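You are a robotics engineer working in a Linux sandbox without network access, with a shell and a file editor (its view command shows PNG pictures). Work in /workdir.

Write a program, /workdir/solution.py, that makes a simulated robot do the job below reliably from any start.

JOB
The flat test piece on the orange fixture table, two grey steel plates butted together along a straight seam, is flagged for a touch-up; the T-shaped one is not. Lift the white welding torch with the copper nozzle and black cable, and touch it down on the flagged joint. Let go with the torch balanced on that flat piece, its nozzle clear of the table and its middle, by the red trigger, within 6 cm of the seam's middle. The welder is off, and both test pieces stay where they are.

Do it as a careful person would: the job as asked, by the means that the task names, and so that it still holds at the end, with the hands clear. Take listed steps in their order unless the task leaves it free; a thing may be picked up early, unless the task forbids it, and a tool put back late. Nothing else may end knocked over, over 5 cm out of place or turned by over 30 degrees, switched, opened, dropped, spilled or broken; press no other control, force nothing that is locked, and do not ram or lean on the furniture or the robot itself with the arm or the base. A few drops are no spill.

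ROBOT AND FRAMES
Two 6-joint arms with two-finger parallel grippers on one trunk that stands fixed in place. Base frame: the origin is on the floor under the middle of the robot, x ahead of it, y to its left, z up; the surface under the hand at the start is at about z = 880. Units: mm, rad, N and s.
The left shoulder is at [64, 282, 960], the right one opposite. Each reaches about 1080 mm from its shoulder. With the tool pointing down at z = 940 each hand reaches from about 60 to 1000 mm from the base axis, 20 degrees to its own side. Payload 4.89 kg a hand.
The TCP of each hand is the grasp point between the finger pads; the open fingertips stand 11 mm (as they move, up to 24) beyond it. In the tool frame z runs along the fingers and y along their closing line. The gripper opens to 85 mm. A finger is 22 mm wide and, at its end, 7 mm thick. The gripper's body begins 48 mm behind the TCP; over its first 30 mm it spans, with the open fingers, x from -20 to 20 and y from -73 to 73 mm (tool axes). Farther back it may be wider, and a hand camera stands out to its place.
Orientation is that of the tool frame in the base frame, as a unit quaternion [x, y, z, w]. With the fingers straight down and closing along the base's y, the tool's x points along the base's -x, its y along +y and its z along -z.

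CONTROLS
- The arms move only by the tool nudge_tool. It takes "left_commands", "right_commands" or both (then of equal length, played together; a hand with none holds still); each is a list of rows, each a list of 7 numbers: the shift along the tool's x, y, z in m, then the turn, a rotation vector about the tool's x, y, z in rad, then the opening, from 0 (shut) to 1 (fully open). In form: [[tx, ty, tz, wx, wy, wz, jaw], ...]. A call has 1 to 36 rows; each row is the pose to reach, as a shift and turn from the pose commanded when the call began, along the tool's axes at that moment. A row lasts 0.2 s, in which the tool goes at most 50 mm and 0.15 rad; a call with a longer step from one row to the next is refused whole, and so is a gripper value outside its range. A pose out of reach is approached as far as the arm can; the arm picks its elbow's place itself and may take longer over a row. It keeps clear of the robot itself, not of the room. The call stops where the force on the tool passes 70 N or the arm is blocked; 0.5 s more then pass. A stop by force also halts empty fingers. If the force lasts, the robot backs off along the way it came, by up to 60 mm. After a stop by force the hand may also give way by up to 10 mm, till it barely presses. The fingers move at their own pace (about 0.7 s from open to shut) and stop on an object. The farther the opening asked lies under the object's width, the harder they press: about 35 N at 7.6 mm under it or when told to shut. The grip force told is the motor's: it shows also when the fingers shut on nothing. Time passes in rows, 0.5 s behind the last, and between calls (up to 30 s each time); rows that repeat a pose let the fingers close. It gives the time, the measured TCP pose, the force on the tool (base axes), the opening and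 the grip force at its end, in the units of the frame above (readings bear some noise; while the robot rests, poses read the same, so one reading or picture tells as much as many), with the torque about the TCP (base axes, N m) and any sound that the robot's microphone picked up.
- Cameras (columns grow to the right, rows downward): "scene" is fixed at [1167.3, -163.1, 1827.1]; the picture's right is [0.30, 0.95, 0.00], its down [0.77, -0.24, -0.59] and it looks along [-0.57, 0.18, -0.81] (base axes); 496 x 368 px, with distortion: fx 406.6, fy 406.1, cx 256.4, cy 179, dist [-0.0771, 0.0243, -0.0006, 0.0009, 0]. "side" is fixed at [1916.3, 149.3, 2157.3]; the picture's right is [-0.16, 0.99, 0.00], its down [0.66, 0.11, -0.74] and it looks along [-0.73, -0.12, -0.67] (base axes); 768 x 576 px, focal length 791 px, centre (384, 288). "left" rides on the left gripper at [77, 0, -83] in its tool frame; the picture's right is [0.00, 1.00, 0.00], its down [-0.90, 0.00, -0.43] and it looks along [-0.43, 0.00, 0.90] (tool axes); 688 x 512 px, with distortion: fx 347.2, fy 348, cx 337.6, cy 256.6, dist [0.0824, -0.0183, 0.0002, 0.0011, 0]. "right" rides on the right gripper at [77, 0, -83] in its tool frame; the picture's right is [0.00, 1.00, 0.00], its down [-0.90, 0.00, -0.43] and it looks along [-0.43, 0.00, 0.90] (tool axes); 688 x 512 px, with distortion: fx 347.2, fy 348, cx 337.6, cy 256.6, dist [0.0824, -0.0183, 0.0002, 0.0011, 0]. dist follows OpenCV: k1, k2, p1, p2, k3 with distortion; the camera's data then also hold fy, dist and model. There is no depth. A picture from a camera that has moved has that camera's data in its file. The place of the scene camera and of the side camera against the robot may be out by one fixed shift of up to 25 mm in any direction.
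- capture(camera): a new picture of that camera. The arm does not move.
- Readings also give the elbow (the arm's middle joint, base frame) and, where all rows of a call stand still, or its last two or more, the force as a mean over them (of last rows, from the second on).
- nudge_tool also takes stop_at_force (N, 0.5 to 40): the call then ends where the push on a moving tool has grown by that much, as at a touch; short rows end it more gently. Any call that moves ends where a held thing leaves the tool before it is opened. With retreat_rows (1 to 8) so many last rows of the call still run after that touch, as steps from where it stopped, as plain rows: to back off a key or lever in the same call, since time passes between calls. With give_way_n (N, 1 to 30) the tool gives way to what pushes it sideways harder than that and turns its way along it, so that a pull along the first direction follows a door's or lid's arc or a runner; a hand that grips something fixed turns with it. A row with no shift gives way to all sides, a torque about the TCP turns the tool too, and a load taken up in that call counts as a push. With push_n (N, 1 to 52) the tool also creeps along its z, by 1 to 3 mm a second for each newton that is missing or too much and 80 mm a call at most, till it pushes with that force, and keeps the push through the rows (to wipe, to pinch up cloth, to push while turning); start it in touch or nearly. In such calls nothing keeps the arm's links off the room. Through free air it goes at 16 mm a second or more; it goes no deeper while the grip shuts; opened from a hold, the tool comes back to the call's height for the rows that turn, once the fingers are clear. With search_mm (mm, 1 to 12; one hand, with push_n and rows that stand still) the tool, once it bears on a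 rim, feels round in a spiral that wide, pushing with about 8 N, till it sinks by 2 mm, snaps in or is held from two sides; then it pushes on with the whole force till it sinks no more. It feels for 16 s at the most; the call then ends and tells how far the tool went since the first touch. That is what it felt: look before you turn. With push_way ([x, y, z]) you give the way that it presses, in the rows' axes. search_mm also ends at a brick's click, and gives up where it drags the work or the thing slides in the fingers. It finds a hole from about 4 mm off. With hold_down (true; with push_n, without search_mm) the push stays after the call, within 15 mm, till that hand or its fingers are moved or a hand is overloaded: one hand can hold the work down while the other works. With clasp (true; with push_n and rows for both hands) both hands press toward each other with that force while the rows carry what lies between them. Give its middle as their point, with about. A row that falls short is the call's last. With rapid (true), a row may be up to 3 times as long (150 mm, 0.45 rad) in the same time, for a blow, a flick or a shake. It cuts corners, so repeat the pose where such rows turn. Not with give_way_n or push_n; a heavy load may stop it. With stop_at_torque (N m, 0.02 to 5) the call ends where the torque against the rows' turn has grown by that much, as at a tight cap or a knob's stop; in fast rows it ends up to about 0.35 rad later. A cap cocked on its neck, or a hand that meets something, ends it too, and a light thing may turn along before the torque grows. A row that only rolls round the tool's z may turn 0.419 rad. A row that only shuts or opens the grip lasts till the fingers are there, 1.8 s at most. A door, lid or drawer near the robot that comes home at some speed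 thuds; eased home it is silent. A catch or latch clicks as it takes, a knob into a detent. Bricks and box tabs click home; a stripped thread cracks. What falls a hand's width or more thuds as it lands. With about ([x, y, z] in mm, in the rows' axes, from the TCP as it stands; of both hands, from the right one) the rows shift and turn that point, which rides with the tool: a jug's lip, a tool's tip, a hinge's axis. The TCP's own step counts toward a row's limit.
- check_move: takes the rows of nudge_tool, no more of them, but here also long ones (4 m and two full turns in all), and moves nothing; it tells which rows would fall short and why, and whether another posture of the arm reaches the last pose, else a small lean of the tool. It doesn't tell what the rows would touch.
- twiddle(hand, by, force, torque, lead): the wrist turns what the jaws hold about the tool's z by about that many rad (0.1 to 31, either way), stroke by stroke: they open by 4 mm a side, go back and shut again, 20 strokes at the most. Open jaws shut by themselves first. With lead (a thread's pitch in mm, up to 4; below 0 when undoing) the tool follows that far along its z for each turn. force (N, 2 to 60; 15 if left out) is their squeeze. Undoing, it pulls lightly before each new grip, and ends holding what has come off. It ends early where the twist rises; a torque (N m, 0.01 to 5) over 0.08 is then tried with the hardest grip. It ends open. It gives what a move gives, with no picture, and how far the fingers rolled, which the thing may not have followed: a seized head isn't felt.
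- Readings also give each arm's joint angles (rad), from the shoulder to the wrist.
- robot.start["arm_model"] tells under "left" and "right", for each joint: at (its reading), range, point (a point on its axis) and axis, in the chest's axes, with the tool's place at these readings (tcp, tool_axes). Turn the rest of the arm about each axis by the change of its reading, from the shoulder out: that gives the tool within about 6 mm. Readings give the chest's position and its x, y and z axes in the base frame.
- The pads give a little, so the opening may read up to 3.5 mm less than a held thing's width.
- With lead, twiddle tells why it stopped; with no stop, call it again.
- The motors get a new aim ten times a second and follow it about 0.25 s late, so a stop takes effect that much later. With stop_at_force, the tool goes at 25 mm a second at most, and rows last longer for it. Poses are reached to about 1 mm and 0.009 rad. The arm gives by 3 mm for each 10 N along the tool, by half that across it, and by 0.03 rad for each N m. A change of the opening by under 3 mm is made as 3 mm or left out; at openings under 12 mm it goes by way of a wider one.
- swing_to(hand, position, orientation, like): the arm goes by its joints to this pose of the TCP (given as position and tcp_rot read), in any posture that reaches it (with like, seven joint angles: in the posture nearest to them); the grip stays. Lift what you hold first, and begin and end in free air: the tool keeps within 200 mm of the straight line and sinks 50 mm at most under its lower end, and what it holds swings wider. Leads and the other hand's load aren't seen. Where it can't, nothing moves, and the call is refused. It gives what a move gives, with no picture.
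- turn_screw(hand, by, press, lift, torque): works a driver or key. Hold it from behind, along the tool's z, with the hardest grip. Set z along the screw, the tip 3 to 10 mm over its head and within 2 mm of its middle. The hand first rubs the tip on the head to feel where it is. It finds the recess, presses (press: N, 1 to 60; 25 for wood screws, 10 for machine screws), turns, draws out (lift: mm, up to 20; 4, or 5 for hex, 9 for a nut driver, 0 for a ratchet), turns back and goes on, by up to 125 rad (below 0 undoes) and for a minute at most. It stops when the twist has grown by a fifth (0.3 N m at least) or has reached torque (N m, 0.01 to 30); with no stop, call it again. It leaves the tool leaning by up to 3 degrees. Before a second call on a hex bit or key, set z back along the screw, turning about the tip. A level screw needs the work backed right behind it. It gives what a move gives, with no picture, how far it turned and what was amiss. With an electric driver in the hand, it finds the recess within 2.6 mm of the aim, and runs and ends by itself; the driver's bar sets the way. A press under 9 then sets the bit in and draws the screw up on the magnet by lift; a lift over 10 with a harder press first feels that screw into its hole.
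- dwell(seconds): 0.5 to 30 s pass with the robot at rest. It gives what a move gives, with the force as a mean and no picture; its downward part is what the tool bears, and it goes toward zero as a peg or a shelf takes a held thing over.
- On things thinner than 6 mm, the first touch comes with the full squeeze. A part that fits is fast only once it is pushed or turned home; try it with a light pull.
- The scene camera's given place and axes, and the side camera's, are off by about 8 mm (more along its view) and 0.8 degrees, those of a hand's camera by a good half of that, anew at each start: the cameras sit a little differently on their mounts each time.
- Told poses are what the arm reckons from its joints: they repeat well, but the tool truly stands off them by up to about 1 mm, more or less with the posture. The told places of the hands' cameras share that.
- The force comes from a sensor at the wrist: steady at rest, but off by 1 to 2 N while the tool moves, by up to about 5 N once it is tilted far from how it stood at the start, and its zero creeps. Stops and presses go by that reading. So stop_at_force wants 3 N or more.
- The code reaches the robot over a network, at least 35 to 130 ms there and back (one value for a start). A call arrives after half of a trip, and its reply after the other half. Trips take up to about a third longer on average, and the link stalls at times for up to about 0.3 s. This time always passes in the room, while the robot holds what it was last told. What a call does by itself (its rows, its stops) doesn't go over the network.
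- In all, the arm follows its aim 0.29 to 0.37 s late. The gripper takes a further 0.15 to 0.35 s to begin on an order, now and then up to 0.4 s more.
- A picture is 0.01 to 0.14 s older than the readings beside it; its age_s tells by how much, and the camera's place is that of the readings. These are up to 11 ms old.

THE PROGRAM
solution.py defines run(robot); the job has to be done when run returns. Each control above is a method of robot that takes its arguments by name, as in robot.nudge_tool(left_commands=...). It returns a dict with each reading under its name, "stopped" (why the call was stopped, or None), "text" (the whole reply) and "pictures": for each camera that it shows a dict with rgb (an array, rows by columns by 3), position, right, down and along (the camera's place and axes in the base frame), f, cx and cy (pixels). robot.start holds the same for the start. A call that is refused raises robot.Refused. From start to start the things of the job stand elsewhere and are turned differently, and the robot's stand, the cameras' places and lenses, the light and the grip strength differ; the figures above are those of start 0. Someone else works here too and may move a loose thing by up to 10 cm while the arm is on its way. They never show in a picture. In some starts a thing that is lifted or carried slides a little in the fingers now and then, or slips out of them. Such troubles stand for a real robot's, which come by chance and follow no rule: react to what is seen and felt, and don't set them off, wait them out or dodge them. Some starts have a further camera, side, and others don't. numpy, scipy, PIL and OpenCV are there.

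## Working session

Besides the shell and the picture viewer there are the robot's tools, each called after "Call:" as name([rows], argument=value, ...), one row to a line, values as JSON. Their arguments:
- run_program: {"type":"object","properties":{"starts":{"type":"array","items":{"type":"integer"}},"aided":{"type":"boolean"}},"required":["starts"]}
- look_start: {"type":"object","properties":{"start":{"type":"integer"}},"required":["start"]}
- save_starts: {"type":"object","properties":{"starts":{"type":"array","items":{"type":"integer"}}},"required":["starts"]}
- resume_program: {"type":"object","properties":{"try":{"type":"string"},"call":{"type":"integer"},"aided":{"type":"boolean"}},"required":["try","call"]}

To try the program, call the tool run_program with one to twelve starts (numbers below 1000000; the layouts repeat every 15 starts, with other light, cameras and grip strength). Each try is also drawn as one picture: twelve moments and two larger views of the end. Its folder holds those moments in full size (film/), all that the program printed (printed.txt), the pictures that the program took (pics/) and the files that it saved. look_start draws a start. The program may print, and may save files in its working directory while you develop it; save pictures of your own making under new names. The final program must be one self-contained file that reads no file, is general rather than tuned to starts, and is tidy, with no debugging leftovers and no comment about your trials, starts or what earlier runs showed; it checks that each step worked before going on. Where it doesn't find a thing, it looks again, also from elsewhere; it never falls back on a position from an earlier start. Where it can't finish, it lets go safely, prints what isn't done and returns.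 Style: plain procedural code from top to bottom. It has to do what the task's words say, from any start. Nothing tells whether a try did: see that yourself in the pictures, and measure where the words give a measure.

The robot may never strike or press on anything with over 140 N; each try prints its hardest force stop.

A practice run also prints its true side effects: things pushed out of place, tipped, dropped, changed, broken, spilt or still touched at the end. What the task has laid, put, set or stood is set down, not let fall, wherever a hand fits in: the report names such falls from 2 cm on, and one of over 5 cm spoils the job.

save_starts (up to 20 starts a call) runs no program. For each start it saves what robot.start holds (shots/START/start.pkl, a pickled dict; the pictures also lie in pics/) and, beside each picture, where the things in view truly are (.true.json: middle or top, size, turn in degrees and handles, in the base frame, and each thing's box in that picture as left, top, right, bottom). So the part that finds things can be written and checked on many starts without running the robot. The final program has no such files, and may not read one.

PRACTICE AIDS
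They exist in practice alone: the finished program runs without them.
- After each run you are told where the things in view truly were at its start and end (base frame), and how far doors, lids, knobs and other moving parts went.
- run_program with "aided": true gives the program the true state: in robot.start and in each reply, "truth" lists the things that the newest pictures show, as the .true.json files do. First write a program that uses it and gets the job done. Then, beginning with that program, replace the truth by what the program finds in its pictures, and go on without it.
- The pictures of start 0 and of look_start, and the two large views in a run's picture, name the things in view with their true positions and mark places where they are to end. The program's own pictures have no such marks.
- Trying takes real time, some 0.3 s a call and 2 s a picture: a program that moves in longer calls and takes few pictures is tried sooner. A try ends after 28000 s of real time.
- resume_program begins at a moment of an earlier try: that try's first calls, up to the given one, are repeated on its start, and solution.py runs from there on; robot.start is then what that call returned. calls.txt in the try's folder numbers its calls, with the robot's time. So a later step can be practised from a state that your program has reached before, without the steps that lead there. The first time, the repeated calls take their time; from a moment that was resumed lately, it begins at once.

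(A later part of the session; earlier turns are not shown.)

```bash
cd /workdir; cat rod.py; cat s2.py; cat srch.py | head -60; cat lib.py; cat kin.py
```

```text
import os; os.environ['OPENBLAS_NUM_THREADS']='1'
import numpy as np, copy
from scipy.spatial.transform import Rotation as Rot
from scipy.linalg import cho_factor, cho_solve
from scipy.interpolate import PchipInterpolator
def ax(y): return np.array([np.cos(np.radians(y)),np.sin(np.radians(y)),0])
def lat(y): return np.array([np.sin(np.radians(y)),-np.cos(np.radians(y)),0])
UP=np.array([0,0,1.]); B0=np.array([ax(80),lat(80),UP])
def rv(v): return Rot.from_rotvec(v).as_matrix()
def tor(yaw,pitch=0,roll=0): # pitch>0 nose down, roll>0 trigger up
    return rv(UP*np.radians(yaw-80))@rv(lat(80)*np.radians(pitch))@rv(ax(80)*np.radians(roll))
def skew(v):
    S=np.zeros(v.shape+(3,)); S[...,0,1]=-v[...,2];S[...,0,2]=v[...,1];S[...,1,0]=v[...,2];S[...,1,2]=-v[...,0];S[...,2,0]=-v[...,1];S[...,2,1]=v[...,0]; return S
def logm(R):
    a=np.stack([R[...,2,1]-R[...,1,2],R[...,0,2]-R[...,2,0],R[...,1,0]-R[...,0,1]],-1)/2
    s=np.linalg.norm(a,axis=-1); c=(np.trace(R,axis1=-2,axis2=-1)-1)/2
    return a*(np.arctan2(s,c)/np.maximum(s,1e-12))[...,None]
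def expm(w):
    t=np.linalg.norm(w,axis=-1)[:,None,None]+1e-12; K=skew(w)
    return np.eye(3)+np.sin(t)/t*K+(1-np.cos(t))/t**2*K@K
PAR=dict(EI=2.36e5,w=.00205,mu=.5,m=10.8,sc=-43.,zb=332.,mut=.7,xe=1329.,EIfar=.51,EImid=.42,gam=2.4,tc=-1.8,ke=2e3,ya=0.,xa=1.,kz=0.,kx=0.,hw=3.5,ts=250.,tt=340.,ls=300.,lt=1000.)
class Rod:
    def __init__(s,pc=(500,180),**kw):
        s.P=P={**PAR,**kw}; zb=P['zb']; xe=P['xe']
        pts=np.array([(928,2,896),(934,55,896),(945,105,899),(964,142,907),(984,180,923),(1001,213,946),(1028,234,961),(1080,236,961),(1132,238,961),(1200,235,950),(1270,235,927),(xe+3,235,893),(xe+35,235,840),(xe+50,230,700),(xe+70,215,zb+150),(xe+130,190,zb+30),(xe+230,160,zb),(xe+330,130,zb+60),(xe+400,110,zb+250),(xe+430,100,zb+450)],float)
        pts[13:,1]+=P['ya']*np.linspace(0,1,len(pts)-13); pts[13:,0]=xe+50+(pts[13:,0]-xe-50)*P['xa']; pts[3:9,2]+=P['kz']*np.array([.3,.6,1,1,.6,0]); pts[3:7,0]+=P['kx']*np.array([.5,1,1,.5])
        L=np.r_[0,np.cumsum(np.linalg.norm(np.diff(pts,axis=0),axis=1))]
        u=np.r_[np.arange(0,480,30.),np.arange(480,1100,45.)]; u=np.r_[u,np.linspace(u[-1],L[-1],11)[1:]]
        X=PchipInterpolator(L,pts)(u); s.u=u; s.p=np.array([913,-85,896.])
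        s.d=np.diff(np.vstack([s.p,X]),axis=0); s.n=len(s.d); s.R=np.tile(np.eye(3),(s.n,1,1)); s.end=X[-1].copy()
        l=np.linalg.norm(s.d,axis=1); l[0]=0; s.k=P['EI']/((l[1:]+l[:-1])/2)*np.interp(u[:-1],[120,330,600],[1,P['EImid'],P['EIfar']]); s.W=P['w']*l; s.W[0]=P['m']
        s.c=s.d/2; s.c[0]=np.array([P['sc'],P['tc'],0])@B0
        s.Wafter=s.W[::-1].cumsum()[::-1]-s.W
        s.boxes=np.array([[400,-900,800,xe,1400,880],[662,-700,900,782,1200,950],[1012,-700,900,1132,1200,950],[825,433,880,837,517,975],[837,453,880,880,497,962],[1175,433,880,1187,517,975],[1187,453,880,1230,497,962],[pc[0]-44,pc[1]-44,870,pc[0]+44,pc[1]+44,888],[490,390,880,500,490,925],[-500,-2000,-100,3000,2000,0],[890,820,880,1030,870,1040]],float)
        T=[(a,b,0,16.5) for a in np.arange(-78,50,9.) for b in (-P['hw'],P['hw'])]+[(-100,0,0,14),(-172,0,0,8),(-207,-25,0,11),(-252,-57,0,10),(-65,-27,0,6),(80,0,0,11)]
        T=np.array(T); s.tv=T[:,:3]@B0; s.tr=T[:,3]
        s.slip=[np.eye(3),np.eye(3)]; s.Mg=[np.zeros(3)]*2; s.KR=np.array([6e3,1.5e4,2.5e4]); s.TR=np.array([P['ts'],P['tt'],1500.]); s.KL=np.array([6e3,1e4,1e4]); s.TL=np.array([P['ls'],P['lt'],1500.])
        s.right=None; s.left=None; t=s.d/np.linalg.norm(s.d,axis=1)[:,None]; t=t[1:]+t[:-1]; s.t=t/np.linalg.norm(t,axis=1)[:,None]; s.g=P['gam']-1
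        K=np.zeros((s.n,s.n)); i=np.arange(s.n-1); np.add.at(K,(i,i),s.k); np.add.at(K,(i+1,i+1),s.k); K[i,i+1]=-s.k; K[i+1,i]=-s.k
        s.K=np.zeros((3+3*s.n,)*2); s.K[3:,3:]=np.kron(K,np.eye(3))
    def fk(s,p,R):
        D=np.einsum('ijk,ik->ij',R,s.d); return D,p+np.cumsum(D,0)-D
    def nodes(s):
        D,b=s.fk(s.p,s.R); return b+D
    def cands(s,p,R):
        D,b=s.fk(p,R); i=np.arange(1,s.n); I=[np.zeros(len(s.tv),int),i]; V=[s.tv,s.d[1:]]; r=[s.tr,np.full(s.n-1,9.)]
        I=np.concatenate(I);V=np.concatenate(V);r=np.concatenate(r)
        X=b[I]+np.einsum('ijk,ik->ij',R[I],V)
        q=np.clip(X[:,None],s.boxes[None,:,:3],s.boxes[None,:,3:]); dist=np.linalg.norm(X[:,None]-q,axis=2)-r[:,None]
        a,c=np.nonzero(dist<8); I,V,r,Bx=I[a],V[a],r[a],c
        lo=s.boxes[None,:,:3];hi=s.boxes[None,:,3:]; t=np.full((s.n-1,len(s.boxes),1),.5); Dd=D[1:,None]; bb=b[1:,None]; l2=(Dd**2).sum(2,keepdims=True)
        ts=np.linspace(0,1,21)[:,None,None,None]; X=bb+ts*Dd; dd=np.linalg.norm(X-np.clip(X,lo,hi),axis=3); t=ts[dd.argmin(0),0,0]
        for _ in range(3):
            X=bb+t*Dd; q=np.clip(X,lo,hi); act=(X!=q); den=(Dd**2*act).sum(2,keepdims=True)
            t=np.clip(t-np.clip(((X-q)*Dd).sum(2,keepdims=True)/np.maximum(den,1e-6),-.05,.05),0,1)
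        X=bb+t*Dd; dist=np.linalg.norm(X-np.clip(X,lo,hi),axis=2)-9
        a,c=np.nonzero((dist<8)&(t[...,0]>.02)&(t[...,0]<.98))
        return np.r_[I,a+1],np.vstack([V,s.d[a+1]*t[a,c]]),np.r_[r,np.full(len(a),9.)],np.r_[Bx,c]
    def gap(s,X,r,Bx):
        lo,hi=s.boxes[Bx,:3],s.boxes[Bx,3:]; v=X-np.clip(X,lo,hi); d=np.linalg.norm(v,axis=1); n=v/np.maximum(d,1e-9)[:,None]
        ins=d<1e-9; n[ins]=UP; d[ins]=(X-hi)[ins,2]
        return d-r,n
    def solve(s,it=60,tol=0.03):
        p0,R0=s.p.copy(),s.R.copy(); D0,b0=s.fk(p0,R0); KC=4.; EPS=.15; mu0=s.P['mu']
        p,R=p0,R0; Nmem=getattr(s,'Nmem',{})
        for k in range(it):
            I,V,r,Bx=s.cands(p,R); M=len(I); mu=np.where(I==0,s.P['mut'],mu0)
            tI=[s.n-1];tV=[s.d[-1]];tP=[s.end];tK=[2.]; rot=[(s.n-1,np.eye(3),s.P['ke'])]; hub=[]
            if s.right: tI+=[0];tV+=[np.zeros(3)];tP+=[s.right[0]];tK+=[6.]; hub+=[(0,s.right[1]@s.slip[0],B0,s.KR,s.TR,0)]
            if s.left: m=s.left[2]; tI+=[m];tV+=[s.d[m]/2];tP+=[s.left[0]];tK+=[6.]; hub+=[(m,s.left[1]@s.slip[1],s.BL,s.KL,s.TL,1)] if s.left[1] is not None else []
            AI=np.r_[I,tI]; AV=np.vstack([V,tV]); tP=np.array(tP); tK=np.array(tK)
            Xold=b0[I]+np.einsum('ijk,ik->ij',R0[I],V)
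            def pts(p,R):
                D,b=s.fk(p,R); own=np.einsum('ijk,ik->ij',R[AI],AV); return D,b,own,b[AI]+own
            D,b,own,X=pts(p,R); g,n=s.gap(X[:M],r,Bx); N=KC*np.maximum(-g,0)
            key=list(zip(I,Bx,(V==s.d[I]).all(1)*1+np.where(I==0,np.round(V[:,0]*7+V[:,1]*3),0)))
            Nl=np.array([0.7*Nmem.get(q,0)+0.3*min(x,30) for q,x in zip(key,N)]); Nmem=dict(zip(key,Nl)); fN=mu*Nl
            def energy(p,R):
                D,b,own,X=pts(p,R); g,_=s.gap(X[:M],r,Bx); u=X[:M]-Xold; u=u-n*(u*n).sum(1)[:,None]
                q=logm(R[:-1].transpose(0,2,1)@R[1:]); e=(s.k*((q*q).sum(1)+s.g*(q*s.t).sum(1)**2)).sum()/2+(s.W*(b[:,2]+np.einsum('ik,ik->i',R[:,2],s.c))).sum()
                e+=KC/2*(np.minimum(g,0)**2).sum()+(fN*np.sqrt((u*u).sum(1)+EPS**2)).sum()+(tK*((X[M:]-tP)**2).sum(1)).sum()/2
                for i,Q,B,kk,tt,_ in hub:
                    a=np.abs(B@logm(Q.T@R[i])); c=np.minimum(a,tt/kk); e+=(kk*c*(a-c/2)).sum()
                return e+sum(kk/2*(logm(R[i]@Q.T)**2).sum() for i,Q,kk in rot)
            u=X[:M]-Xold; u=u-n*(u*n).sum(1)[:,None]; un=np.sqrt((u*u).sum(1)+EPS**2)
            G=np.vstack([-N[:,None]*n+(fN/un)[:,None]*u,tK[:,None]*(X[M:]-tP)])
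            nn=n[:,:,None]*n[:,None]; Hs=np.concatenate([(KC*(g<0.05))[:,None,None]*nn+(fN/un)[:,None,None]*(np.eye(3)-nn-.85*u[:,:,None]*u[:,None]/(un**2)[:,None,None]),tK[:,None,None]*np.eye(3)])
            J=np.zeros((len(AI),s.n+1,3,3)); J[:,0]=np.eye(3); J[:,1:]=(np.arange(s.n)[None]<AI[:,None])[:,:,None,None]*-skew(D)[None]; J[np.arange(len(AI)),AI+1]=-skew(own)
            J=J.transpose(0,2,1,3).reshape(len(AI),3,-1); Jf=J.reshape(-1,J.shape[2])
            grad=Jf.T@G.ravel(); H=s.K+Jf.T@(Hs@J).reshape(Jf.shape)
            q=logm(R[:-1].transpose(0,2,1)@R[1:]); kq=s.k[:,None]*(q+s.g*s.t*(q*s.t).sum(1)[:,None]); kq=kq+np.cross(q,kq)/2+np.cross(q,np.cross(q,kq))/12; rb=np.einsum('ijk,ik->ij',R[:-1],kq)
            tw=np.einsum('ijk,ik->ij',R[:-1],s.t); TT=(s.g*s.k)[:,None,None]*tw[:,:,None]*tw[:,None]; H4=np.zeros((s.n+1,s.n+1,3,3)); ii=np.arange(1,s.n); H4[ii,ii]+=TT; H4[ii+1,ii+1]+=TT; H4[ii,ii+1]-=TT; H4[ii+1,ii]-=TT; H+=H4.transpose(0,2,1,3).reshape(H.shape)
            gr=grad[3:].reshape(-1,3); gr[1:]+=rb; gr[:-1]-=rb
            gr+=np.cross(s.Wafter[:,None]*D+s.W[:,None]*np.einsum('ijk,ik->ij',R,s.c),UP); grad[2]+=s.W.sum()
            Ga=np.zeros((s.n,3)); np.add.at(Ga,AI,G); Ga=Ga[::-1].cumsum(0)[::-1]-Ga+s.Wafter[:,None]*UP
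            dg=np.repeat(np.maximum(-(Ga*D).sum(1),0),3)+15; dg[:3]+=300
            for i,Q,kk in rot: gr[i]+=kk*logm(R[i]@Q.T); dg[3*i:3*i+3]+=kk
            for i,Q,B,kk,tt,_ in hub:
                a=B@logm(Q.T@R[i]); A=R[i]@B.T; gr[i]+=A@np.clip(kk*a,-tt,tt); H[3+3*i:6+3*i,3+3*i:6+3*i]+=A*np.where(np.abs(kk*a)<tt,kk,.3*tt/(np.abs(a)+1e-9))@A.T
            H[np.diag_indices_from(H)]+=np.r_[[.02]*3,dg]
            st=-cho_solve(cho_factor(H,check_finite=False),grad,check_finite=False); w=st[3:].reshape(-1,3)
            mv=np.abs(st[:3]+np.cumsum(np.cross(w,D),0)).max(); a=min(1,7/max(mv,1e-9)); e0=energy(p,R)
            for _ in range(8):
                p1,R1=p+a*st[:3],expm(a*w)@R
                if energy(p1,R1)<=e0+1e-3: break
                a/=2
            p,R=p1,R1
            if mv<tol and np.abs(Nl-N).max(initial=0)<.3: break
        for i,Q,B,kk,tt,j in hub:
            a=B@logm(Q.T@R[i]); s.slip[j]=s.slip[j]@rv(B.T@(a-np.clip(a,-tt/kk,tt/kk))); s.Mg[j]=R[i]@B.T@np.clip(kk*a,-tt,tt)/1e3
        s.p,s.R,s.Nmem=p,R,Nmem; s.its=k; s.con=(I,Bx,N)
    def pose(s):
        a=s.R[0]@ax(80); t=s.R[0]@lat(80); return np.degrees([np.arctan2(a[1],a[0]),np.arcsin(a[2]),-np.arcsin(t[2])])
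    def wr(s,h='right'):
        if h=='right': F=6*(s.p-s.right[0]); M=s.Mg[0]; y=s.pose()[0]; B=np.array([ax(y),lat(y),UP]); return B@F,B@M
        m=s.left[2]; X=s.nodes(); return 6*((X[m]+X[m-1])/2-s.left[0]),(s.Mg[1] if s.left[1] is not None else np.zeros(3))
    def grab(s,u,rot=True):
        m=int(np.searchsorted(s.u,u)); X=s.nodes(); s.left=((X[m]+X[m-1])/2,s.R[m].copy() if rot else None,m); s.slip[1]=np.eye(3)
        a=s.R[m]@s.d[m]; a/=np.linalg.norm(a); b=np.cross(a,UP); b/=np.linalg.norm(b); s.BL=np.array([a,b,np.cross(b,a)])@s.R[m]
    def move(s,right=None,left=None,step=18):
        ra,la=s.right,s.left; n=1
        for a,b in ((ra,right),(la,left)):
            if b: n=max(n,np.linalg.norm(np.array(b[0])-a[0])/step,np.linalg.norm(logm(b[1]@a[1].T))*300/step if a[1] is not None else 0)
        n=int(np.ceil(n))
        for u in np.arange(1,n+1)/n:
            mix=lambda a,b:(a[0]+(np.array(b[0])-a[0])*u,rv(logm(b[1]@a[1].T)*u)@a[1] if a[1] is not None else None)
            if right: s.right=mix(ra,right)
            if left: s.left=(*mix(la,left),la[2])
            s.solve(it=25 if u<1 else 60,tol=.15 if u<1 else .03)
    def settle(s,n=4):
        for _ in range(n): s.solve(it=50)
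    def clear(s):
        X=s.p+s.tv@s.R[0].T; return (X[-5:-2,2]-s.tr[-5:-2]-880).min()
    def say(s,tag=''):
        f=lambda v,n=0: ','.join(f'{x:.{n}f}' for x in v); X=s.nodes(); k=np.searchsorted(s.u,270)
        o=f'{tag:8s} H {f(s.p)} ypr {f(s.pose())} kink {f(X[k])} top {X[:30,2].max():.0f} clr {s.clear():.0f}'
        if s.right: F,M=s.wr(); o+=f' F {f(F,1)} M {f(M,2)}'
        if s.left: F,M=s.wr('left'); o+=f' | L {f(F,1)} M {f(M,2)}'
        return o
if __name__=='__main__':
    import time; t=time.time()
    r=Rod((590,284)); r.settle(); print(r.say('start'),time.time()-t)
    r.right=(r.p.copy(),r.R[0].copy())
    for p,y,pi,ro,obs in [((914,-85,946),80,1,1,'0.2,1.3,-12.5 M .20,.01,-.35'),((893,-86,1020),73,2,3,'.5,.6,-13.4 M .29,-.21,-.12'),((840,-61,1024),55,2,4,'.7,.2,-13.2 M .24,-.28,.11'),((741,1,1025),40,2,6,'2.9,1.3,-13.2 M .18,-.30,-.08'),((604,89,1020),28,3,8,'11.2,5.6,-13.8 M .17,-.21,-.73'),((454,170,1001),27,4,10,'8.1,3.9,-12.2 M .25,.14,-.42'),((455,170,955),27,7.7,10,'7.8,3.3,-11.9 M .18,.06,-.38 kink 785,264,1023')]:
        r.move((p,tor(y,pi,ro))); print(r.say(),'<>',obs,r.its)
    print(time.time()-t)
from rod import *
import sys,pickle
from srch import PCS,fmt
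def stage(pc,**P):
    r=Rod(pc,**P); r.settle(); r.right=(r.p.copy(),r.R[0].copy())
    for p,y in [((913,-85,947),80),((893,-85,1022),72),((840,-65,1031),55),((741,-35,1031),40),((604,0,1021),31),((414,32,981),29)]: r.move((p,tor(y)),step=25)
    r.pc=np.r_[pc,888.]; return r
def margins(r):
    out=[]
    for d in ([-14,0],[0,-10]):
        q=copy.deepcopy(r); q.c[0]=q.c[0]+np.r_[d,0]@B0; q.settle(4); out.append(q.clear())
    return np.array(out)
X1=np.array([1.,0,0]); Y1=np.array([0,1.,0])
def lay(r,q,v=False):
    r=copy.deepcopy(r); pc=r.pc; Y=np.degrees(np.arccos((641-pc[0]+q['tt']+8)/355))+q['dY']
    r.grab(q['u']); Q=r.left[1]; m=r.left[2]; l=(r.u[m]+r.u[m-1])/2-270
    a=Q@r.d[m]; ly0=np.degrees(np.arctan2(a[1],a[0]))
    def hand(y,p,t): return rv(UP*np.radians(y))@rv(-Y1*np.radians(p))@rv(X1*np.radians(t))@rv(-UP*np.radians(ly0))@Q
    H=pc-q['sc']*ax(Y)-q['tt']*lat(Y); K=H+340*ax(Y)+58*lat(Y); o=np.array([q['ox'],q['oy'],0])
    H[2]=q['zo']-60; G=K+l*.97*ax(q['phi']); G[2]=q['zo']
    r.move((H+o,tor(Y)),(G+o,hand(q['phi']+q['lo'],0,0)),step=25); v and print(r.say('over'))
    pk=max(np.abs(r.wr()[1][2]),np.linalg.norm(r.wr('left')[0])/22,abs(r.wr('left')[1][2])/1.3,1.1+(np.linalg.norm((G+o)[:2]-[64,282])-960)/100)
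    G=K+l*q['k']*ax(q['phi2']); G[2]=q['gz']+25; H[2]=930; L=hand(q['phi2']+q['ly'],q['lp'],q['tw'])
    r.move((H.copy(),tor(Y)),(G.copy(),L),step=25); H[2]=902.5; G[2]-=25
    r.move((H.copy(),tor(Y)),(G,L),step=15); v and print(r.say('down'),'G',G.round()); pk=max(pk,np.abs(r.wr()[1][2]))
    r.left=None; r.settle(3); F,M=r.wr(); v and print(r.say('Lrel')); pk=max(pk,abs(M[2]))
    r.right=None; r.settle(5)
    mid=r.p+r.R[0]@(np.array([-85.5,-29.6,0])@B0); I,Bx,N=r.con; X=r.nodes(); i=np.argmax(X[:,0]>1329)
    h=(r.p+r.tv@r.R[0].T)[:,2]-r.tr-880
    return dict(clr=r.clear(),mg=margins(r) if r.clear()>2 else np.zeros(2),low=h[:-5].min(),dist=np.linalg.norm(mid-pc),ypr=r.pose(),F=F,M=M,kink=X[9],top=X[X[:30,2].argmax()],beam=N[(I>0)&(Bx==1)].sum(),moved=np.linalg.norm(r.p-H),pk=pk*100,ye=np.interp(1329,X[i-1:i+1,0],X[i-1:i+1,1]))
RG=dict(dY=(-3,14),sc=(-85,-45),tt=(-28,0),u=(390,560),ox=(-160,0),oy=(-30,200),phi=(-10,45),lo=(-15,35),zo=(1040,1120),phi2=(-15,45),k=(.8,1.05),gz=(965,1060),ly=(-15,30),lp=(-15,25),tw=(-60,20))
def score(o): return min(o['clr'],o['low']*2.5)*.3+o['mg'].min()*.4+o['mg'].mean()*.3-max(0,o['dist']-50)*.5-o['moved']*.1-max(0,o['pk']-115)*.2-max(0,o['ypr'][1])*.3
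def ev(a):
    try: return lay(*a)
    except Exception as e: return None
if __name__=='__main__':
    from multiprocessing import Pool
    rng=np.random.default_rng(1)
    with Pool(2) as p:
        for L in map(int,sys.argv[1].split(',')):
            r=stage(PCS[L],tc=-8); K=list(RG); lo,hi=np.array([RG[k] for k in K]).T; al=[]; X=rng.random((80,len(K)))
            for g in range(int(sys.argv[2])):
                Q=[dict(zip(K,lo+(hi-lo)*x)) for x in X]; O=p.map(ev,[(r,q) for q in Q]); al+=[(score(o),x,q,o) for x,q,o in zip(X,Q,O) if o]
                al.sort(key=lambda a:-a[0]); X=np.clip([np.mean([al[rng.integers(10)][1] for _ in range(2)],0)+rng.normal(0,.14,len(K)) for _ in range(30)],0,1)
            print(L,PCS[L],'first',np.sort([a[0] for a in al])[::-1][[0,10,30,100]].round(1)); pickle.dump(al,open(f'/tmp/s2_{L}.pkl','wb'))
            for a in al[:3]: print(f'  {a[0]:.1f}',fmt({k:v*(100 if k=='k' else 1) for k,v in a[2].items()}),'->',fmt(a[3]),flush=True)
from rod import *
import sys,pickle
PCS=[(447,124),(551,199),(545,108),(508,37),(448,55),(550,221),(590,284),(562,271),(471,111),(567,98),(536,279),(472,215),(476,79),(503,180),(481,78)]
def stage(pc,**P):
    r=Rod(pc,**{'tc':-6,**P}); r.settle(); r.right=(r.p.copy(),r.R[0].copy())
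    for p,y,pi,ro in [((914,-85,947),80,1,1),((893,-86,1021),73,3,3),((840,-61,1025),55,3,4),((741,1,1026),40,2,6),((603,89,1021),28,2,8)]: r.move((p,tor(y,pi,ro)),step=25)
    r.pc=np.r_[pc,888.]; return r
def finish(r,Y,sc):
    H=r.pc-sc*ax(Y)-8*lat(Y); H[2]=915
    r.move((H.copy(),tor(Y,2,4))); F,M=r.wr(); H[2]=904.5; r.move((H,tor(Y,0,4)))
    r.right=None; r.settle(6)
    mid=r.p+r.R[0]@(np.array([-85.5,-29.6,0])@B0); I,Bx,N=r.con
    X=r.p+r.tv@r.R[0].T; h=X[:,2]-r.tr-880
    return dict(clr=r.clear(),low=h.min(),dist=np.linalg.norm(mid-r.pc),ypr=r.pose(),F=F,M=M,kink=r.nodes()[9],top=r.nodes()[:30,2].max(),beam=N[(I>0)&(Bx==1)].sum(),push=N[(I>0)&((Bx==3)|(Bx==4))].sum(),moved=np.linalg.norm(r.p-H))
def one(r,q):
    r=copy.deepcopy(r); Y=q['Y']; H=r.pc-q['sc']*ax(Y); H[2]=q['z']
    r.move((H+[q['ox'],q['oy'],0],tor(q['Yo'],5,6)),step=25); pk=np.abs(r.wr()[1][2])
    H[2]=min(q['z'],960); r.move((H,tor(Y,4,5)),step=25)
    return {**finish(r,Y,q['sc']),'pk':pk}
def two(r,q):
    r=copy.deepcopy(r); r.move(((420,180,975),tor(27,7,8)),step=25); r.grab(q['u']); Q=r.left[1]
    Y=q['Y']; H=r.pc-q['sc']*ax(Y); H[2]=985; m=r.left[2]
    K=H+tor(q['Yg'])@r.d[:10].sum(0); l=(r.u[m]+r.u[m-1])/2-270
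    G=K+l*q['k']*ax(q['phi']); G[2]=q['zo']
    Ql=rv(UP*np.radians(q['phi']+10+q['ly']))@rv(np.array([1.,0,0])*np.radians(q['tw']))@Q
    o=np.array([q['ox'],q['oy'],0])
    r.move((H+o,tor(q['Yg'],5,6)),(G+o,Ql),step=25); pk=max(np.abs(r.wr()[1][2]),np.linalg.norm(r.wr('left')[0])/22,abs(r.wr('left')[1][2])/1.1,1.1+(np.linalg.norm((G+o)[:2]-[64,282])-960)/100)
    H[2]=925; G[2]=q['gz']
    r.move((H,tor((Y+q['Yg'])/2,4,5)),(G,Ql),step=25); r.left=None; r.settle(3)
    o=finish(r,Y,q['sc']); X=r.nodes(); i=np.argmax(X[:,0]>1329)
    return {**o,'pk':pk*100,'ye':np.interp(1329,X[i-1:i+1,0],X[i-1:i+1,1])}
RG={'two':dict(Y=(65,100),Yg=(65,105),sc=(-75,-45),u=(340,560),k=(.8,1.0),phi=(-10,45),ly=(-15,30),tw=(-30,30),ox=(-150,0),oy=(-30,180),zo=(1040,1120),gz=(965,1050))}
def score(o): return min(o['clr'],o['low']*2.5)-max(0,o['dist']-50)*.5-o['moved']*.15-max(0,o['pk']-110)*.2
def fmt(o): return ' '.join(f"{k}="+','.join(f'{x:.{2 if k=="M" else 0}f}' for x in np.atleast_1d(v)) for k,v in o.items())
def ev(a):
    try: return globals()[a[1]](a[0],a[2])
    except Exception as e: return None
if __name__=='__main__':
    from multiprocessing import Pool
    rng=np.random.default_rng(1)
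    with Pool(2) as p:
      for fam in sys.argv[1].split(','):
        for L in map(int,sys.argv[2].split(',')):
            r=stage(PCS[L],tc=-14); K=list(RG[fam]); lo,hi=np.array([RG[fam][k] for k in K]).T; al=[]; X=rng.random((60,len(K)))
            for g in range(7):
                Q=[dict(zip(K,lo+(hi-lo)*x)) for x in X]; O=p.map(ev,[(r,fam,q) for q in Q]); al+=[(score(o),x,q,o) for x,q,o in zip(X,Q,O) if o]
                al.sort(key=lambda a:-a[0]); X=np.clip([al[rng.integers(8)][1]+rng.normal(0,.13,len(K)) for _ in range(30)],0,1)
            print(fam,L,PCS[L])
            for a in al[:3]: print(f'  {a[0]:.0f}',fmt({k:v*(100 if k=='k' else 1) for k,v in a[2].items()}),'->',fmt(a[3]),flush=True)
import numpy as np, cv2, json
def load(path):
    c=json.load(open(path+'.json')); c={k:(np.array(v) if isinstance(v,list) else v) for k,v in c.items()}
    c['rgb']=cv2.imread(path+'.png')[:,:,::-1].copy(); return c
def project(c,P):
    d=np.asarray(P,float)-c['position']
    z=d@c['along']; x=d@c['right']/z; y=d@c['down']/z
    k1,k2,p1,p2,k3=c.get('dist',np.zeros(5))
    r2=x*x+y*y; g=1+r2*(k1+r2*(k2+r2*k3))
    u=x*g+2*p1*x*y+p2*(r2+2*x*x); v=y*g+p1*(r2+2*y*y)+2*p2*x*y
    ok=(z>0)&(r2<2.2)
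    return np.where(ok,u*c['f']+c['cx'],-1),np.where(ok,v*c.get('fy',c['f'])+c['cy'],-1)
def top(c,x0,x1,y0,y1,z,s=1.0):
    X,Y=np.meshgrid(np.arange(x0,x1,s),np.arange(y0,y1,s),indexing='ij')
    u,v=project(c,np.dstack([X,Y,np.full_like(X,z,dtype=float)]))
    return cv2.remap(c['rgb'],u.astype('f4'),v.astype('f4'),cv2.INTER_CUBIC)
def grid(im,x0,x1,y0,y1,s,step=20):
    im=im.copy()
    for x in range(int(np.ceil(x0/step))*step,int(x1),step):
        r=int((x-x0)/s); cv2.line(im,(0,r),(im.shape[1],r),(0,255,255),1); cv2.putText(im,str(x),(2,r-2),0,0.45,(255,255,255),1)
    for y in range(int(np.ceil(y0/step))*step,int(y1),step):
        r=int((y-y0)/s); cv2.line(im,(r,0),(r,im.shape[0]),(0,255,255),1); cv2.putText(im,str(y),(r+2,12),0,0.45,(255,255,255),1)
    return im
import numpy as np, pickle
from scipy.spatial.transform import Rotation as Rot
from scipy.optimize import least_squares
M=pickle.load(open('/workdir/shots/0/start.pkl','rb'))['arm_model']
def fk(q,h='right',pts=False):
    m=M[h]; R=np.eye(3); t=np.array([0,0,960.]); out=[]
    for i in range(7):
        p=np.array(m['point'][i]); out.append(R@p+t)
        a=np.array(m['axis'][i])
        if not a.any(): continue
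        r=Rot.from_rotvec(a/np.linalg.norm(a)*(q[i]-m['at'][i])).as_matrix()
        t=t+R@(p-r@p); R=R@r
    P=R@np.array(m['tcp'])+t; A=R@np.array(m['tool_axes']).T
    return (P,A,out) if pts else (P,A)
def ik(P,A,h='right',q0=None):
    m=M[h]; idx=[0,1,3,4,5,6]; q=np.array(m['at'] if q0 is None else q0)
    rg=np.array(m['range'])[idx]
    def f(x):
        q[idx]=x; p,a=fk(q,h); return np.r_[p-P,300*Rot.from_matrix(a@A.T).as_rotvec()]
    s=least_squares(f,np.clip(q[idx],rg[:,0]+1e-3,rg[:,1]-1e-3),bounds=(rg[:,0],rg[:,1])); q[idx]=s.x
    return q,np.linalg.norm(s.fun)
def grip(yaw,pitch,roll=0):
    a=np.array([np.cos(np.radians(yaw)),np.sin(np.radians(yaw)),0]); z=np.array([0,0,-1.]); y=np.cross(z,a)
    A=np.c_[a,y,z]
    return Rot.from_rotvec(-a*np.radians(roll)).as_matrix()@A@Rot.from_euler('y',pitch,degrees=True).as_matrix()
if __name__=='__main__':
    print(grip(80,25,10).round(2))
    for P in [(913,-85,896),(963,-135,896),(913,-85,1000),(963,-135,1000),(1000,-50,896),(1000,-50,1000)]:
        print(P)
        for roll in (0,5,10,20):
            s=''
            for pitch in (0,15,25,35,45):
                q,e=ik(np.array(P,float),grip(80,pitch,roll)); s+=f'  p{pitch}: e={e:5.1f} elbow={q[3]:.2f} ez={fk(q,pts=True)[2][3][2]:.0f}'
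            print('  roll',roll,s)
```

```bash
cd /workdir; ls runs; ls runs/019* | head -40; for d in runs/019*; do echo $d; ls $d; done | head -30; diff <(cat head.py) solution.py
```

```text
002_start0
003_start0
004_start0
005_start0
005_start6
005_start9
006_start6
007_start6
008_start6
009_start6
010_start6
011_start4
012_start6
013_start6
014_start6
015_start6
016_start6
017_start6
018_start6
019_start13
019_start2
019_start4
019_start5
020_start4
021_start4
runs/019_start13:
calls.txt
film
film.png
log.txt
pics
printed.txt
rec.pkl
solution.py

runs/019_start2:
calls.txt
film
film.png
log.txt
pics
printed.txt
rec.pkl
solution.py

runs/019_start4:
calls.txt
film
film.png
log.txt
pics
printed.txt
rec.pkl
solution.py

runs/019_start5:
calls.txt
film
film.png
log.txt
pics
printed.txt
rec.pkl
solution.py
runs/019_start13
calls.txt
film
film.png
log.txt
pics
printed.txt
rec.pkl
solution.py
runs/019_start2
calls.txt
film
film.png
log.txt
pics
printed.txt
rec.pkl
solution.py
runs/019_start4
calls.txt
film
film.png
log.txt
pics
printed.txt
rec.pkl
solution.py
runs/019_start5
calls.txt
film
182a183,201
> def run(robot):
>     begin(robot)
>     T={t['name']:t for t in robot.start['truth']}
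>     h0=np.array(T['welding torch']['handles'][0]); off=h0-[913,-85,896]
>     path({'left':([(np.array([650,480,1200.]),grip(0))],1),'right':([(np.array([700,-150,1120.]),grip(80,20)),(h0+[0,0,100],grip(80,20))],.8)},step=45,turn=.14)
>     for P,s,dz,ro,pf in [(25,-5,9,0,0),(25,-5,9,-8,6),(15,-5,7,0,0),(25,-5,9,0,6),(25,-5,9,-8,0),(25,10,9,0,0),(25,-5,9,0,0)]:
>         T=truth('right',1); t=T['welding torch']; Y=t['yaw']+130; h=np.array(t['handles'][0])+s*ax(Y); h[2]=896
>         go('right',h+[0,0,50],grip(Y,P),.8,step=45,hold=0); go('right',h+[0,0,dz],grip(Y,P),.8); tare('right')
>         go('right',h+[0,0,dz],grip(Y,P),0,hold=5); truth('right',1); out=f"P{P} s{s} dz{dz} ro{ro} pf{pf} Y{Y} {REC[-1]['ypr'].round()} Fz {force('right')[2]:.0f}"
>         H=h0+s*ax(80); C=[(off+p,grip(y,P,ro)) for p,y in [((840,-65,1050),55),((740,-35,1050),40),((600,0,1040),31),((410-off[0],30,990),29)]]
>         for W in ([(H+[5,0,16],grip(82,P+pf*.3)),(H+[5,0,45],grip(82,P+pf,ro*.5))],[(H+[5,0,90],grip(82,P+pf*.5,ro)),(H+[0,0,150],grip(80,P,ro))],C[:2],C[2:]):
>             r=path({'right':(W,0)}); truth('scene',1); truth('right',1); x=REC[-1]; p,R=pose('right')
>             if r['stopped'] or 'ypr' not in x: break
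>             a=x['ypr']; c=x['H']+s*(ax(a[0])+UP*np.sin(np.radians(a[1]))); M=wrench('right')[1]
>             out+=f" | d{p[2]-c[2]:.0f} p{a[1]:.0f} r{a[2]:.0f} M{M@ax(a[0]):.2f},{M@lat(a[0]):.2f}"
>         log(out)
>         if r['stopped']: return
>         path({'right':(C[2::-1]+[(H+[15,0,150],grip(84,P)),(H+[15,0,40],grip(84,P)),(H+[5,0,13],grip(82,P))],0)})
>         p,R=st['cmd']['right']; go('right',p,R,.8,hold=4); go('right',h0+[0,0,100],grip(80,20),.8)
```

View /workdir/start0/pics/000_side.png

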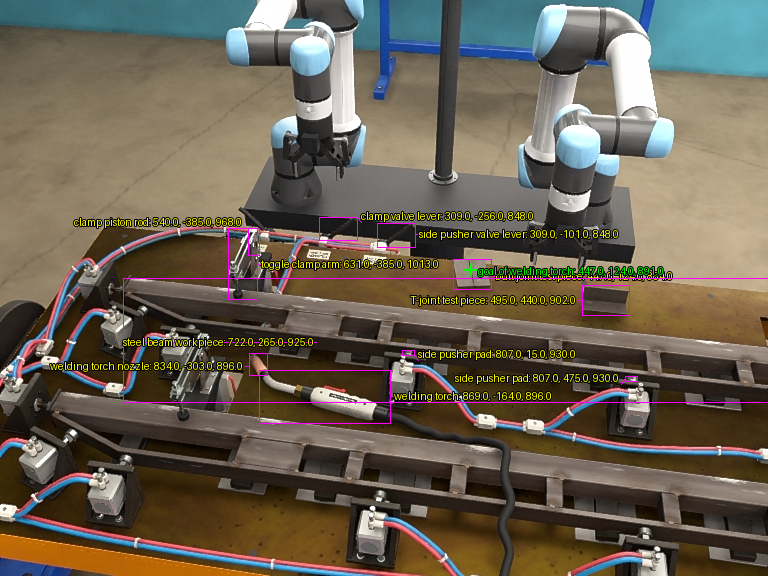

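```bash
cd /workdir; tail -15 runs/019_start5/solution.py; cat runs/019_start5/log.txt; cat runs/019_start2/log.txt; cat rp.py; cat shots/0/pics/000_right.json; cat runs/021_start4/log.txt
```

```text
        p,R=st['cmd']['left']; F,M=wrench('left')
        if np.linalg.norm(F)<1.3: break
        go('left',p+np.clip(F*[4,9,9],-25,25),Rot.from_rotvec(np.clip(M*[0,.25,.25],-.1,.1)).as_matrix()@R,0,tag='ease' if i%2 else '',hold=2)
    p,R=st['cmd']['left']; go('left',p,R,1,hold=5,tag='Lopen')
    go('left',p-R[:,2]*70,R,1,tag='Lup')
def params(pc,off,**kw):
    q=dict(dY=4,sc=-78,tt=-15,ox=-70,oy=80,phi=12,lo=15,zo=1080,phi2=0,k=.95,gz=968,ly=12,lp=0,tw=0); q.update(kw); x,y=(pc-off)[:2]
    q['tt']=max(q['tt'],x-593)
    return q
def run(robot):
    off,pc,P=stage1(robot); l=175
    G,ly=stage2(off,l); y=(pc-off)[1]
    q=params(pc,off) if y>190 else params(pc,off,gz=1028,lp=5)
    log(q); lay(off,pc,P,G,ly,l,q)
    ease(); letgo(); survey(off,(y+250,y+400))
shut    t11 R 912,-140,906 y80 w37 F 0.7,-0.2,2.4 M -0.03,-0.11,0.01  T 913,-135,896 ypr 80,0.0,0 clr 6 nz 896
carry   t20 R 413,-20,991 y28 w36 F 11.7,4.5,-11.4 M 0.39,-0.09,-0.30  T 419,-18,976 ypr 28,4.5,13 clr 79 nz 967
cable [ 915.   70. 1008.] 13 16 1.13
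grip    t34 R 413,-20,991 y28 w36 F 11.5,4.4,-11.2 M 0.40,-0.06,-0.31 | L 915,70,1009 y13 w16 F 0.3,-0.4,0.2 M -0.04,-0.09,-0.05  T 419,-18,976 ypr 28,4.8,13 clr 78 nz 966
{'dY': 4, 'sc': -78, 'tt': -15, 'ox': -70, 'oy': 80, 'phi': 12, 'lo': 15, 'zo': 1080, 'phi2': 0, 'k': 0.95, 'gz': 968, 'ly': 12, 'lp': 0, 'tw': 0}
half    t39 R 460,150,1029 y54 w36 F 5.2,2.0,-10.7 M -0.04,0.05,-0.24 | L 877,399,1083 y19 w17 F 2.2,8.6,-2.2 M -0.10,-0.04,-0.51  T 464,155,1014 ypr 54,8.0,11 clr 100 nz 990
over    t43 R 508,321,1029 y80 w36 F 3.3,0.4,-10.6 M -0.22,-0.15,-0.12 | L 791,680,1084 y25 w18 F 2.7,15.7,-1.4 M -0.03,-0.05,-0.81  T 509,327,1013 ypr 80,8.9,10 clr 94 nz 985
above   t46 R 578,240,945 y80 w36 F -0.2,-2.4,-11.8 M -0.42,-0.46,0.15 | L 859,570,1001 y12 w16 F 3.1,1.1,4.5 M -0.17,0.17,-0.33  T 579,246,929 ypr 80,7.4,10 clr 17 nz 907
down    t48 R 577,241,927 y80 w36 F 2.1,-1.6,-2.2 M -0.31,-0.20,0.28 | L 858,571,978 y12 w16 F 1.3,1.4,6.5 M -0.03,0.17,-0.23  T 579,247,911 ypr 81,4.7,11 clr 11 nz 900 d 23
press   t50 R 577,241,925 y81 w36 F 3.2,-1.0,1.3 M -0.31,-0.12,0.31 | L 858,571,978 y12 w16 F 0.6,1.5,6.6 M -0.07,0.15,-0.24  T 579,247,910 ypr 81,3.9,11 clr 14 nz 902 d 23
ease    t53 R 577,241,924 y80 w36 F 3.2,-1.3,-0.4 M -0.38,-0.18,0.26 | L 855,547,1024 y6 w16 F 4.9,2.6,2.9 M 0.02,-0.10,-0.13  T 579,247,909 ypr 81,2.8,10 clr 17 nz 905 d 24
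ease    t56 R 577,240,921 y81 w36 F 0.7,-3.3,-2.2 M -0.29,-0.27,0.38 | L 854,508,1028 y4 w16 F 14.4,2.0,3.0 M 0.03,-0.31,-0.26  T 578,246,906 ypr 81,0.3,10 clr 25 nz 912 d 25
ease    t59 R 577,240,921 y81 w36 F 0.6,-4.1,-2.3 M -0.34,-0.28,0.27 | L 854,498,1037 y1 w16 F 17.1,1.4,1.6 M -0.06,-0.21,-0.14  T 578,246,906 ypr 81,0.2,10 clr 25 nz 912 d 25
Lopen   t66 R 576,240,922 y81 w36 F -1.0,-4.8,-0.8 M -0.29,-0.10,0.36 | L 872,488,1048 y-1 w85 F 0.6,-0.8,0.1 M -0.03,-0.09,-0.07  T 578,246,908 ypr 81,1.9,9 clr 19 nz 907 d 24
Lup     t68 R 576,240,922 y81 w36 F -0.9,-4.7,-0.7 M -0.30,-0.09,0.36 | L 847,489,1114 y-1 w85 F 0.7,-0.7,-0.4 M -0.06,-0.07,-0.08  T 578,246,908 ypr 81,1.9,9 clr 19 nz 907 d 24
Ropen   t70 R 577,239,922 y80 w44 F 0.2,-0.4,0.7 M -0.03,-0.07,-0.02  T 575,247,906 ypr 82,0.6,-8 clr 5 nz 898 d 19
        T 575,247,906 ypr 82,0.6,-8 clr 5 nz 898 d 19
shut    t11 R 913,-140,905 y80 w37 F -0.2,0.3,0.7 M 0.05,0.05,0.13  T 914,-136,896 ypr 80,0.0,0 clr 6 nz 896
carry   t20 R 414,-21,991 y28 w36 F 12.8,4.9,-11.1 M 0.37,-0.29,-0.32  T 419,-19,978 ypr 28,4.7,13 clr 80 nz 968
cable [ 915.   61. 1010.] 12 14 1.03
grip    t34 R 414,-21,991 y28 w36 F 12.2,5.0,-11.3 M 0.33,-0.12,-0.45 | L 914,60,1010 y12 w16 F -1.8,0.1,0.1 M 0.07,0.06,0.03  T 418,-19,979 ypr 28,4.8,13 clr 81 nz 969
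{'dY': 4, 'sc': -78, 'tt': -15, 'ox': -70, 'oy': 80, 'phi': 12, 'lo': 15, 'zo': 1080, 'phi2': 0, 'k': 0.95, 'gz': 1028, 'ly': 12, 'lp': 5, 'tw': 0}
half    t38 R 458,93,1030 y54 w36 F 5.5,3.4,-11.5 M 0.14,0.09,-0.17 | L 877,336,1082 y19 w16 F 3.0,7.4,-2.6 M -0.16,-0.12,-0.39  T 462,97,1017 ypr 54,6.6,12 clr 110 nz 999
over    t42 R 504,207,1030 y79 w36 F 1.6,2.0,-11.8 M -0.04,0.20,-0.04 | L 792,566,1083 y25 w16 F 5.5,12.0,-1.1 M -0.09,-0.09,-0.61  T 505,212,1016 ypr 79,6.5,11 clr 108 nz 998
above   t45 R 573,127,946 y79 w36 F 2.8,0.6,-9.8 M -0.19,-0.15,-0.17 | L 860,454,1058 y13 w16 F 1.2,2.8,1.4 M -0.04,0.36,0.33  T 575,132,931 ypr 79,11.7,9 clr -1 nz 891
down    t47 R 574,128,926 y79 w36 F 3.7,0.2,-4.3 M -0.38,-0.05,-0.13 | L 860,454,1033 y13 w16 F 1.1,2.3,1.8 M -0.09,0.51,0.33  T 575,133,913 ypr 79,5.8,9 clr 6 nz 896 d 24
press   t49 R 574,128,924 y79 w36 F 3.9,0.0,-2.5 M -0.25,-0.04,-0.10 | L 860,454,1033 y13 w16 F 0.4,2.5,1.6 M -0.08,0.58,0.35  T 576,134,911 ypr 79,4.5,9 clr 10 nz 899 d 22
press   t50 R 574,128,923 y79 w36 F 4.4,-1.4,1.7 M -0.28,0.02,-0.13 | L 860,454,1033 y13 w16 F 0.3,2.5,1.5 M -0.05,0.52,0.38  T 576,134,910 ypr 79,4.3,9 clr 10 nz 899 d 22
ease    t54 R 574,128,922 y80 w36 F 3.1,-2.1,-0.1 M -0.31,0.04,0.14 | L 867,434,1050 y15 w16 F -6.6,0.5,-2.4 M -0.02,0.06,0.07  T 575,133,909 ypr 79,3.3,9 clr 13 nz 902 d 23
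ease    t57 R 574,126,920 y80 w36 F 0.2,-0.1,-0.1 M -0.29,0.06,0.14 | L 867,436,1045 y12 w16 F -7.2,1.7,-1.8 M -0.20,0.17,0.18  T 575,132,908 ypr 80,2.2,8 clr 16 nz 905 d 23
ease    t60 R 574,126,920 y80 w36 F -0.1,-1.5,-0.1 M -0.48,0.13,0.01 | L 867,435,1046 y11 w16 F -8.0,2.2,-2.4 M -0.21,0.25,0.29  T 575,132,908 ypr 80,2.1,7 clr 16 nz 905 d 23
Lopen   t66 R 574,126,919 y80 w36 F -1.8,-1.1,-2.7 M -0.37,0.09,0.07 | L 848,413,1026 y14 w85 F 1.4,-1.1,0.6 M -0.17,0.03,-0.12  T 575,131,907 ypr 80,1.3,7 clr 19 nz 907 d 23
Lup     t68 R 574,126,919 y80 w36 F -0.8,-1.0,-1.9 M -0.42,-0.06,0.06 | L 799,403,1079 y14 w85 F -0.6,-1.0,-0.2 M -0.12,0.12,-0.11  T 575,131,907 ypr 80,1.3,7 clr 19 nz 907 d 23
Ropen   t70 R 574,126,919 y79 w44 F 0.2,0.0,-0.3 M 0.02,0.03,-0.02  T 573,132,906 ypr 79,0.1,-9 clr 6 nz 899 d 19
        T 573,132,906 ypr 79,0.1,-9 clr 6 nz 899 d 19
from rod import *
import pickle,sys,glob
def hand0(yaw,pitch): return np.c_[-ax(yaw),-lat(yaw),-UP]@Rot.from_euler('y',-pitch,degrees=True).as_matrix()
def load(run):
    R=pickle.load(open(glob.glob(f'runs/{run}*/rec.pkl')[0] if '/' not in run else run,'rb')); i=[k for k,x in enumerate(R) if x['tag']=='shut'][0]; return R[i:]
def replay(REC,P,v=False,skip=(),step=25):
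    off=REC[0]['off']; r=Rod((REC[0]['pc']-off)[:2],**P); r.pc=REC[0]['pc']-off; r.settle(2); r.KR=np.full(3,1e5); r.TR=np.full(3,1e4)
    r.right=(r.p.copy(),r.R[0].copy()); E=[]; f=lambda v,n=0: ','.join(f'{x:.{n}f}' for x in v)
    def rel(x):
        p,R=x['cmd']; return R.T@(x['H']-p),R.T@tor(*x['ypr'])
    cmd=None
    for x in REC:
        if 'right' in x['ways']: cmd=x['ways']['right'][0][-1]
        x['cmd']=cmd
    last=rel(REC[0]); free=False
    for i,x in enumerate(REC[1:],1):
        w=x['ways']; rw=w.get('right'); lw=w.get('left')
        if x['tag']=='grip':
            X=r.nodes(); G=x['pose']['left'][0]-off-[0,0,4]; j=np.interp(G[0],X[6:25,0],r.u[6:25]); r.grab(j); m=r.left[2]
            g=np.array([np.interp(j,r.u,X[:,k]) for k in range(3)]); E+=[(g[1]-G[1])/12,(g[2]-G[2])/6]; v and print('  cable',g.round(),G.round())
            p,R=lw[0][-1]; lrel=(R.T@(r.left[0]+[0,G[1]-g[1],G[2]-g[2]]+off-p),R.T@r.left[1])
        if lw and lw[1]>.1 and r.left: r.left=None; r.settle(3)
        if rw and rw[1]>.1 and not free: free=True; r.right=None; r.settle(7)
        if not free and (rw or (lw and r.left)):
            new=rel(x) if 'H' in x else last; n=len((rw or lw)[0])
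            for k in range(n):
                u=(k+1)/n; a=b=None
                if rw: p,R=rw[0][k]; a=(p-off+R@(last[0]*(1-u)+new[0]*u),R@last[1]@rv(logm(last[1].T@new[1])*u))
                if lw and r.left: p,R=lw[0][k]; b=(p-off+R@lrel[0],R@lrel[1])
                r.move(a,b,step=step)
            last=new
        if 'H' not in x: continue
        if free:
            if i==max(k for k,y in enumerate(REC) if 'H' in y):
                E+=list((r.pose()-x['ypr'])/[1.5,.7,1.5])+list((r.p-x['H']+off)/[5,5,1.5]); v and print(r.say('free'),'<>',x['say'])
            continue
        y=r.pose()[0]; B=np.array([ax(y),lat(y),UP]); F,M=x['W']['right']; M=M+np.cross(x['pose']['right'][0]-x.get('H',r.p+off),F)/1e3; F,M=B@F,B@M; fm,mm=r.wr()
        touch=x.get('H',r.p)[2]<916 or x['ypr'][1]>10.5 or x['tag'] in skip
        if x['tag'] and x['tag'] not in skip and x['tag'] not in ('grip','press','Lopen'):
            E+=list((fm-F)/[1.2,1.2,.7]*[1,1,not touch]*(1-.6*touch))+list((mm-M)/[.06,.12,.15]*[not touch,not touch,1])
        s=''
        if r.left and x['tag'] not in ('grip','press'):
            LF,LM=x['W']['left']; lf,lm=r.wr('left'); E+=list((lf-LF)/[1.5,1.5,.8]*(.25 if x['tag']=='ease' else 1))+list((lm-LM)/[.15,.25,.25]*(.3 if x['tag']=='ease' else 1)); s=f' L {f(LF,1)} M {f(LM,2)}'
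        if v and x['tag'] not in ('press','Lside'): print(r.say(x['tag']),'\n      real F',f(F,1),'M',f(M,2),s)
    return np.array(E),r
if __name__=='__main__':
    E,r=replay(load(sys.argv[1]),dict(tc=-6),True,skip=('down','press','Lopen','Lup'))
{"position": [436.0, -226.6, 1266.1], "right": [0.0017, 1.0, -0.0001], "down": [0.9026, -0.0015, 0.4304], "along": [0.4304, -0.0008, -0.9026], "f": 347.2, "cx": 337.6, "cy": 256.6, "fy": 348.0, "dist": [0.0824, -0.0183, 0.0002, 0.0011, 0], "model": "radial", "age_s": 0.039}P25 s-5 dz9 ro0 pf0 Y80.0 [80.  0.  0.] Fz 1 | d11 p8 r1 M0.17,-0.09 | d10 p2 r1 M0.32,-0.36 | d10 p-1 r2 M0.17,-0.24 | d12 p5 r10 M0.31,-0.10
P25 s-5 dz9 ro-8 pf6 Y80.0 [80.  2.  0.] Fz 0 | d8 p11 r4 M0.21,-0.09 | d8 p4 r9 M0.30,-0.34 | d8 p1 r11 M0.24,-0.20 | d17 p3 r19 M0.14,0.13
P15 s-5 dz7 ro0 pf0 Y81.0 [81.  3.  2.] Fz 3 | d6 p6 r3 M0.21,-0.12 | d8 p4 r9 M0.32,-0.31 | d7 p2 r10 M0.24,-0.39 | d7 p-1 r10 M0.22,0.11
P25 s-5 dz9 ro0 pf6 Y80.0 [80.  2. -0.] Fz 0 | d9 p10 r5 M0.13,-0.05 | d8 p2 r5 M0.28,-0.31 | d9 p-2 r8 M0.12,-0.15 | d11 p-0 r12 M0.12,0.24
P25 s-5 dz9 ro-8 pf0 Y80.0 [80.  3.  2.] Fz -0 | d7 p10 r7 M0.03,-0.14 | d9 p9 r15 M0.15,-0.44 | d14 p3 r20 M-0.10,-0.18 | d15 p4 r19 M0.05,0.12
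P25 s10 dz9 ro0 pf0 Y81.0 [80.  2.  2.] Fz -0 | d6 p10 r4 M0.33,-0.02 | d6 p10 r3 M0.43,-0.39 | d8 p5 r10 M0.21,-0.31 | d12 p7 r12 M0.28,0.04
OFF right [410. -70. 990.] [410.1 -71.9 968.8] []
```

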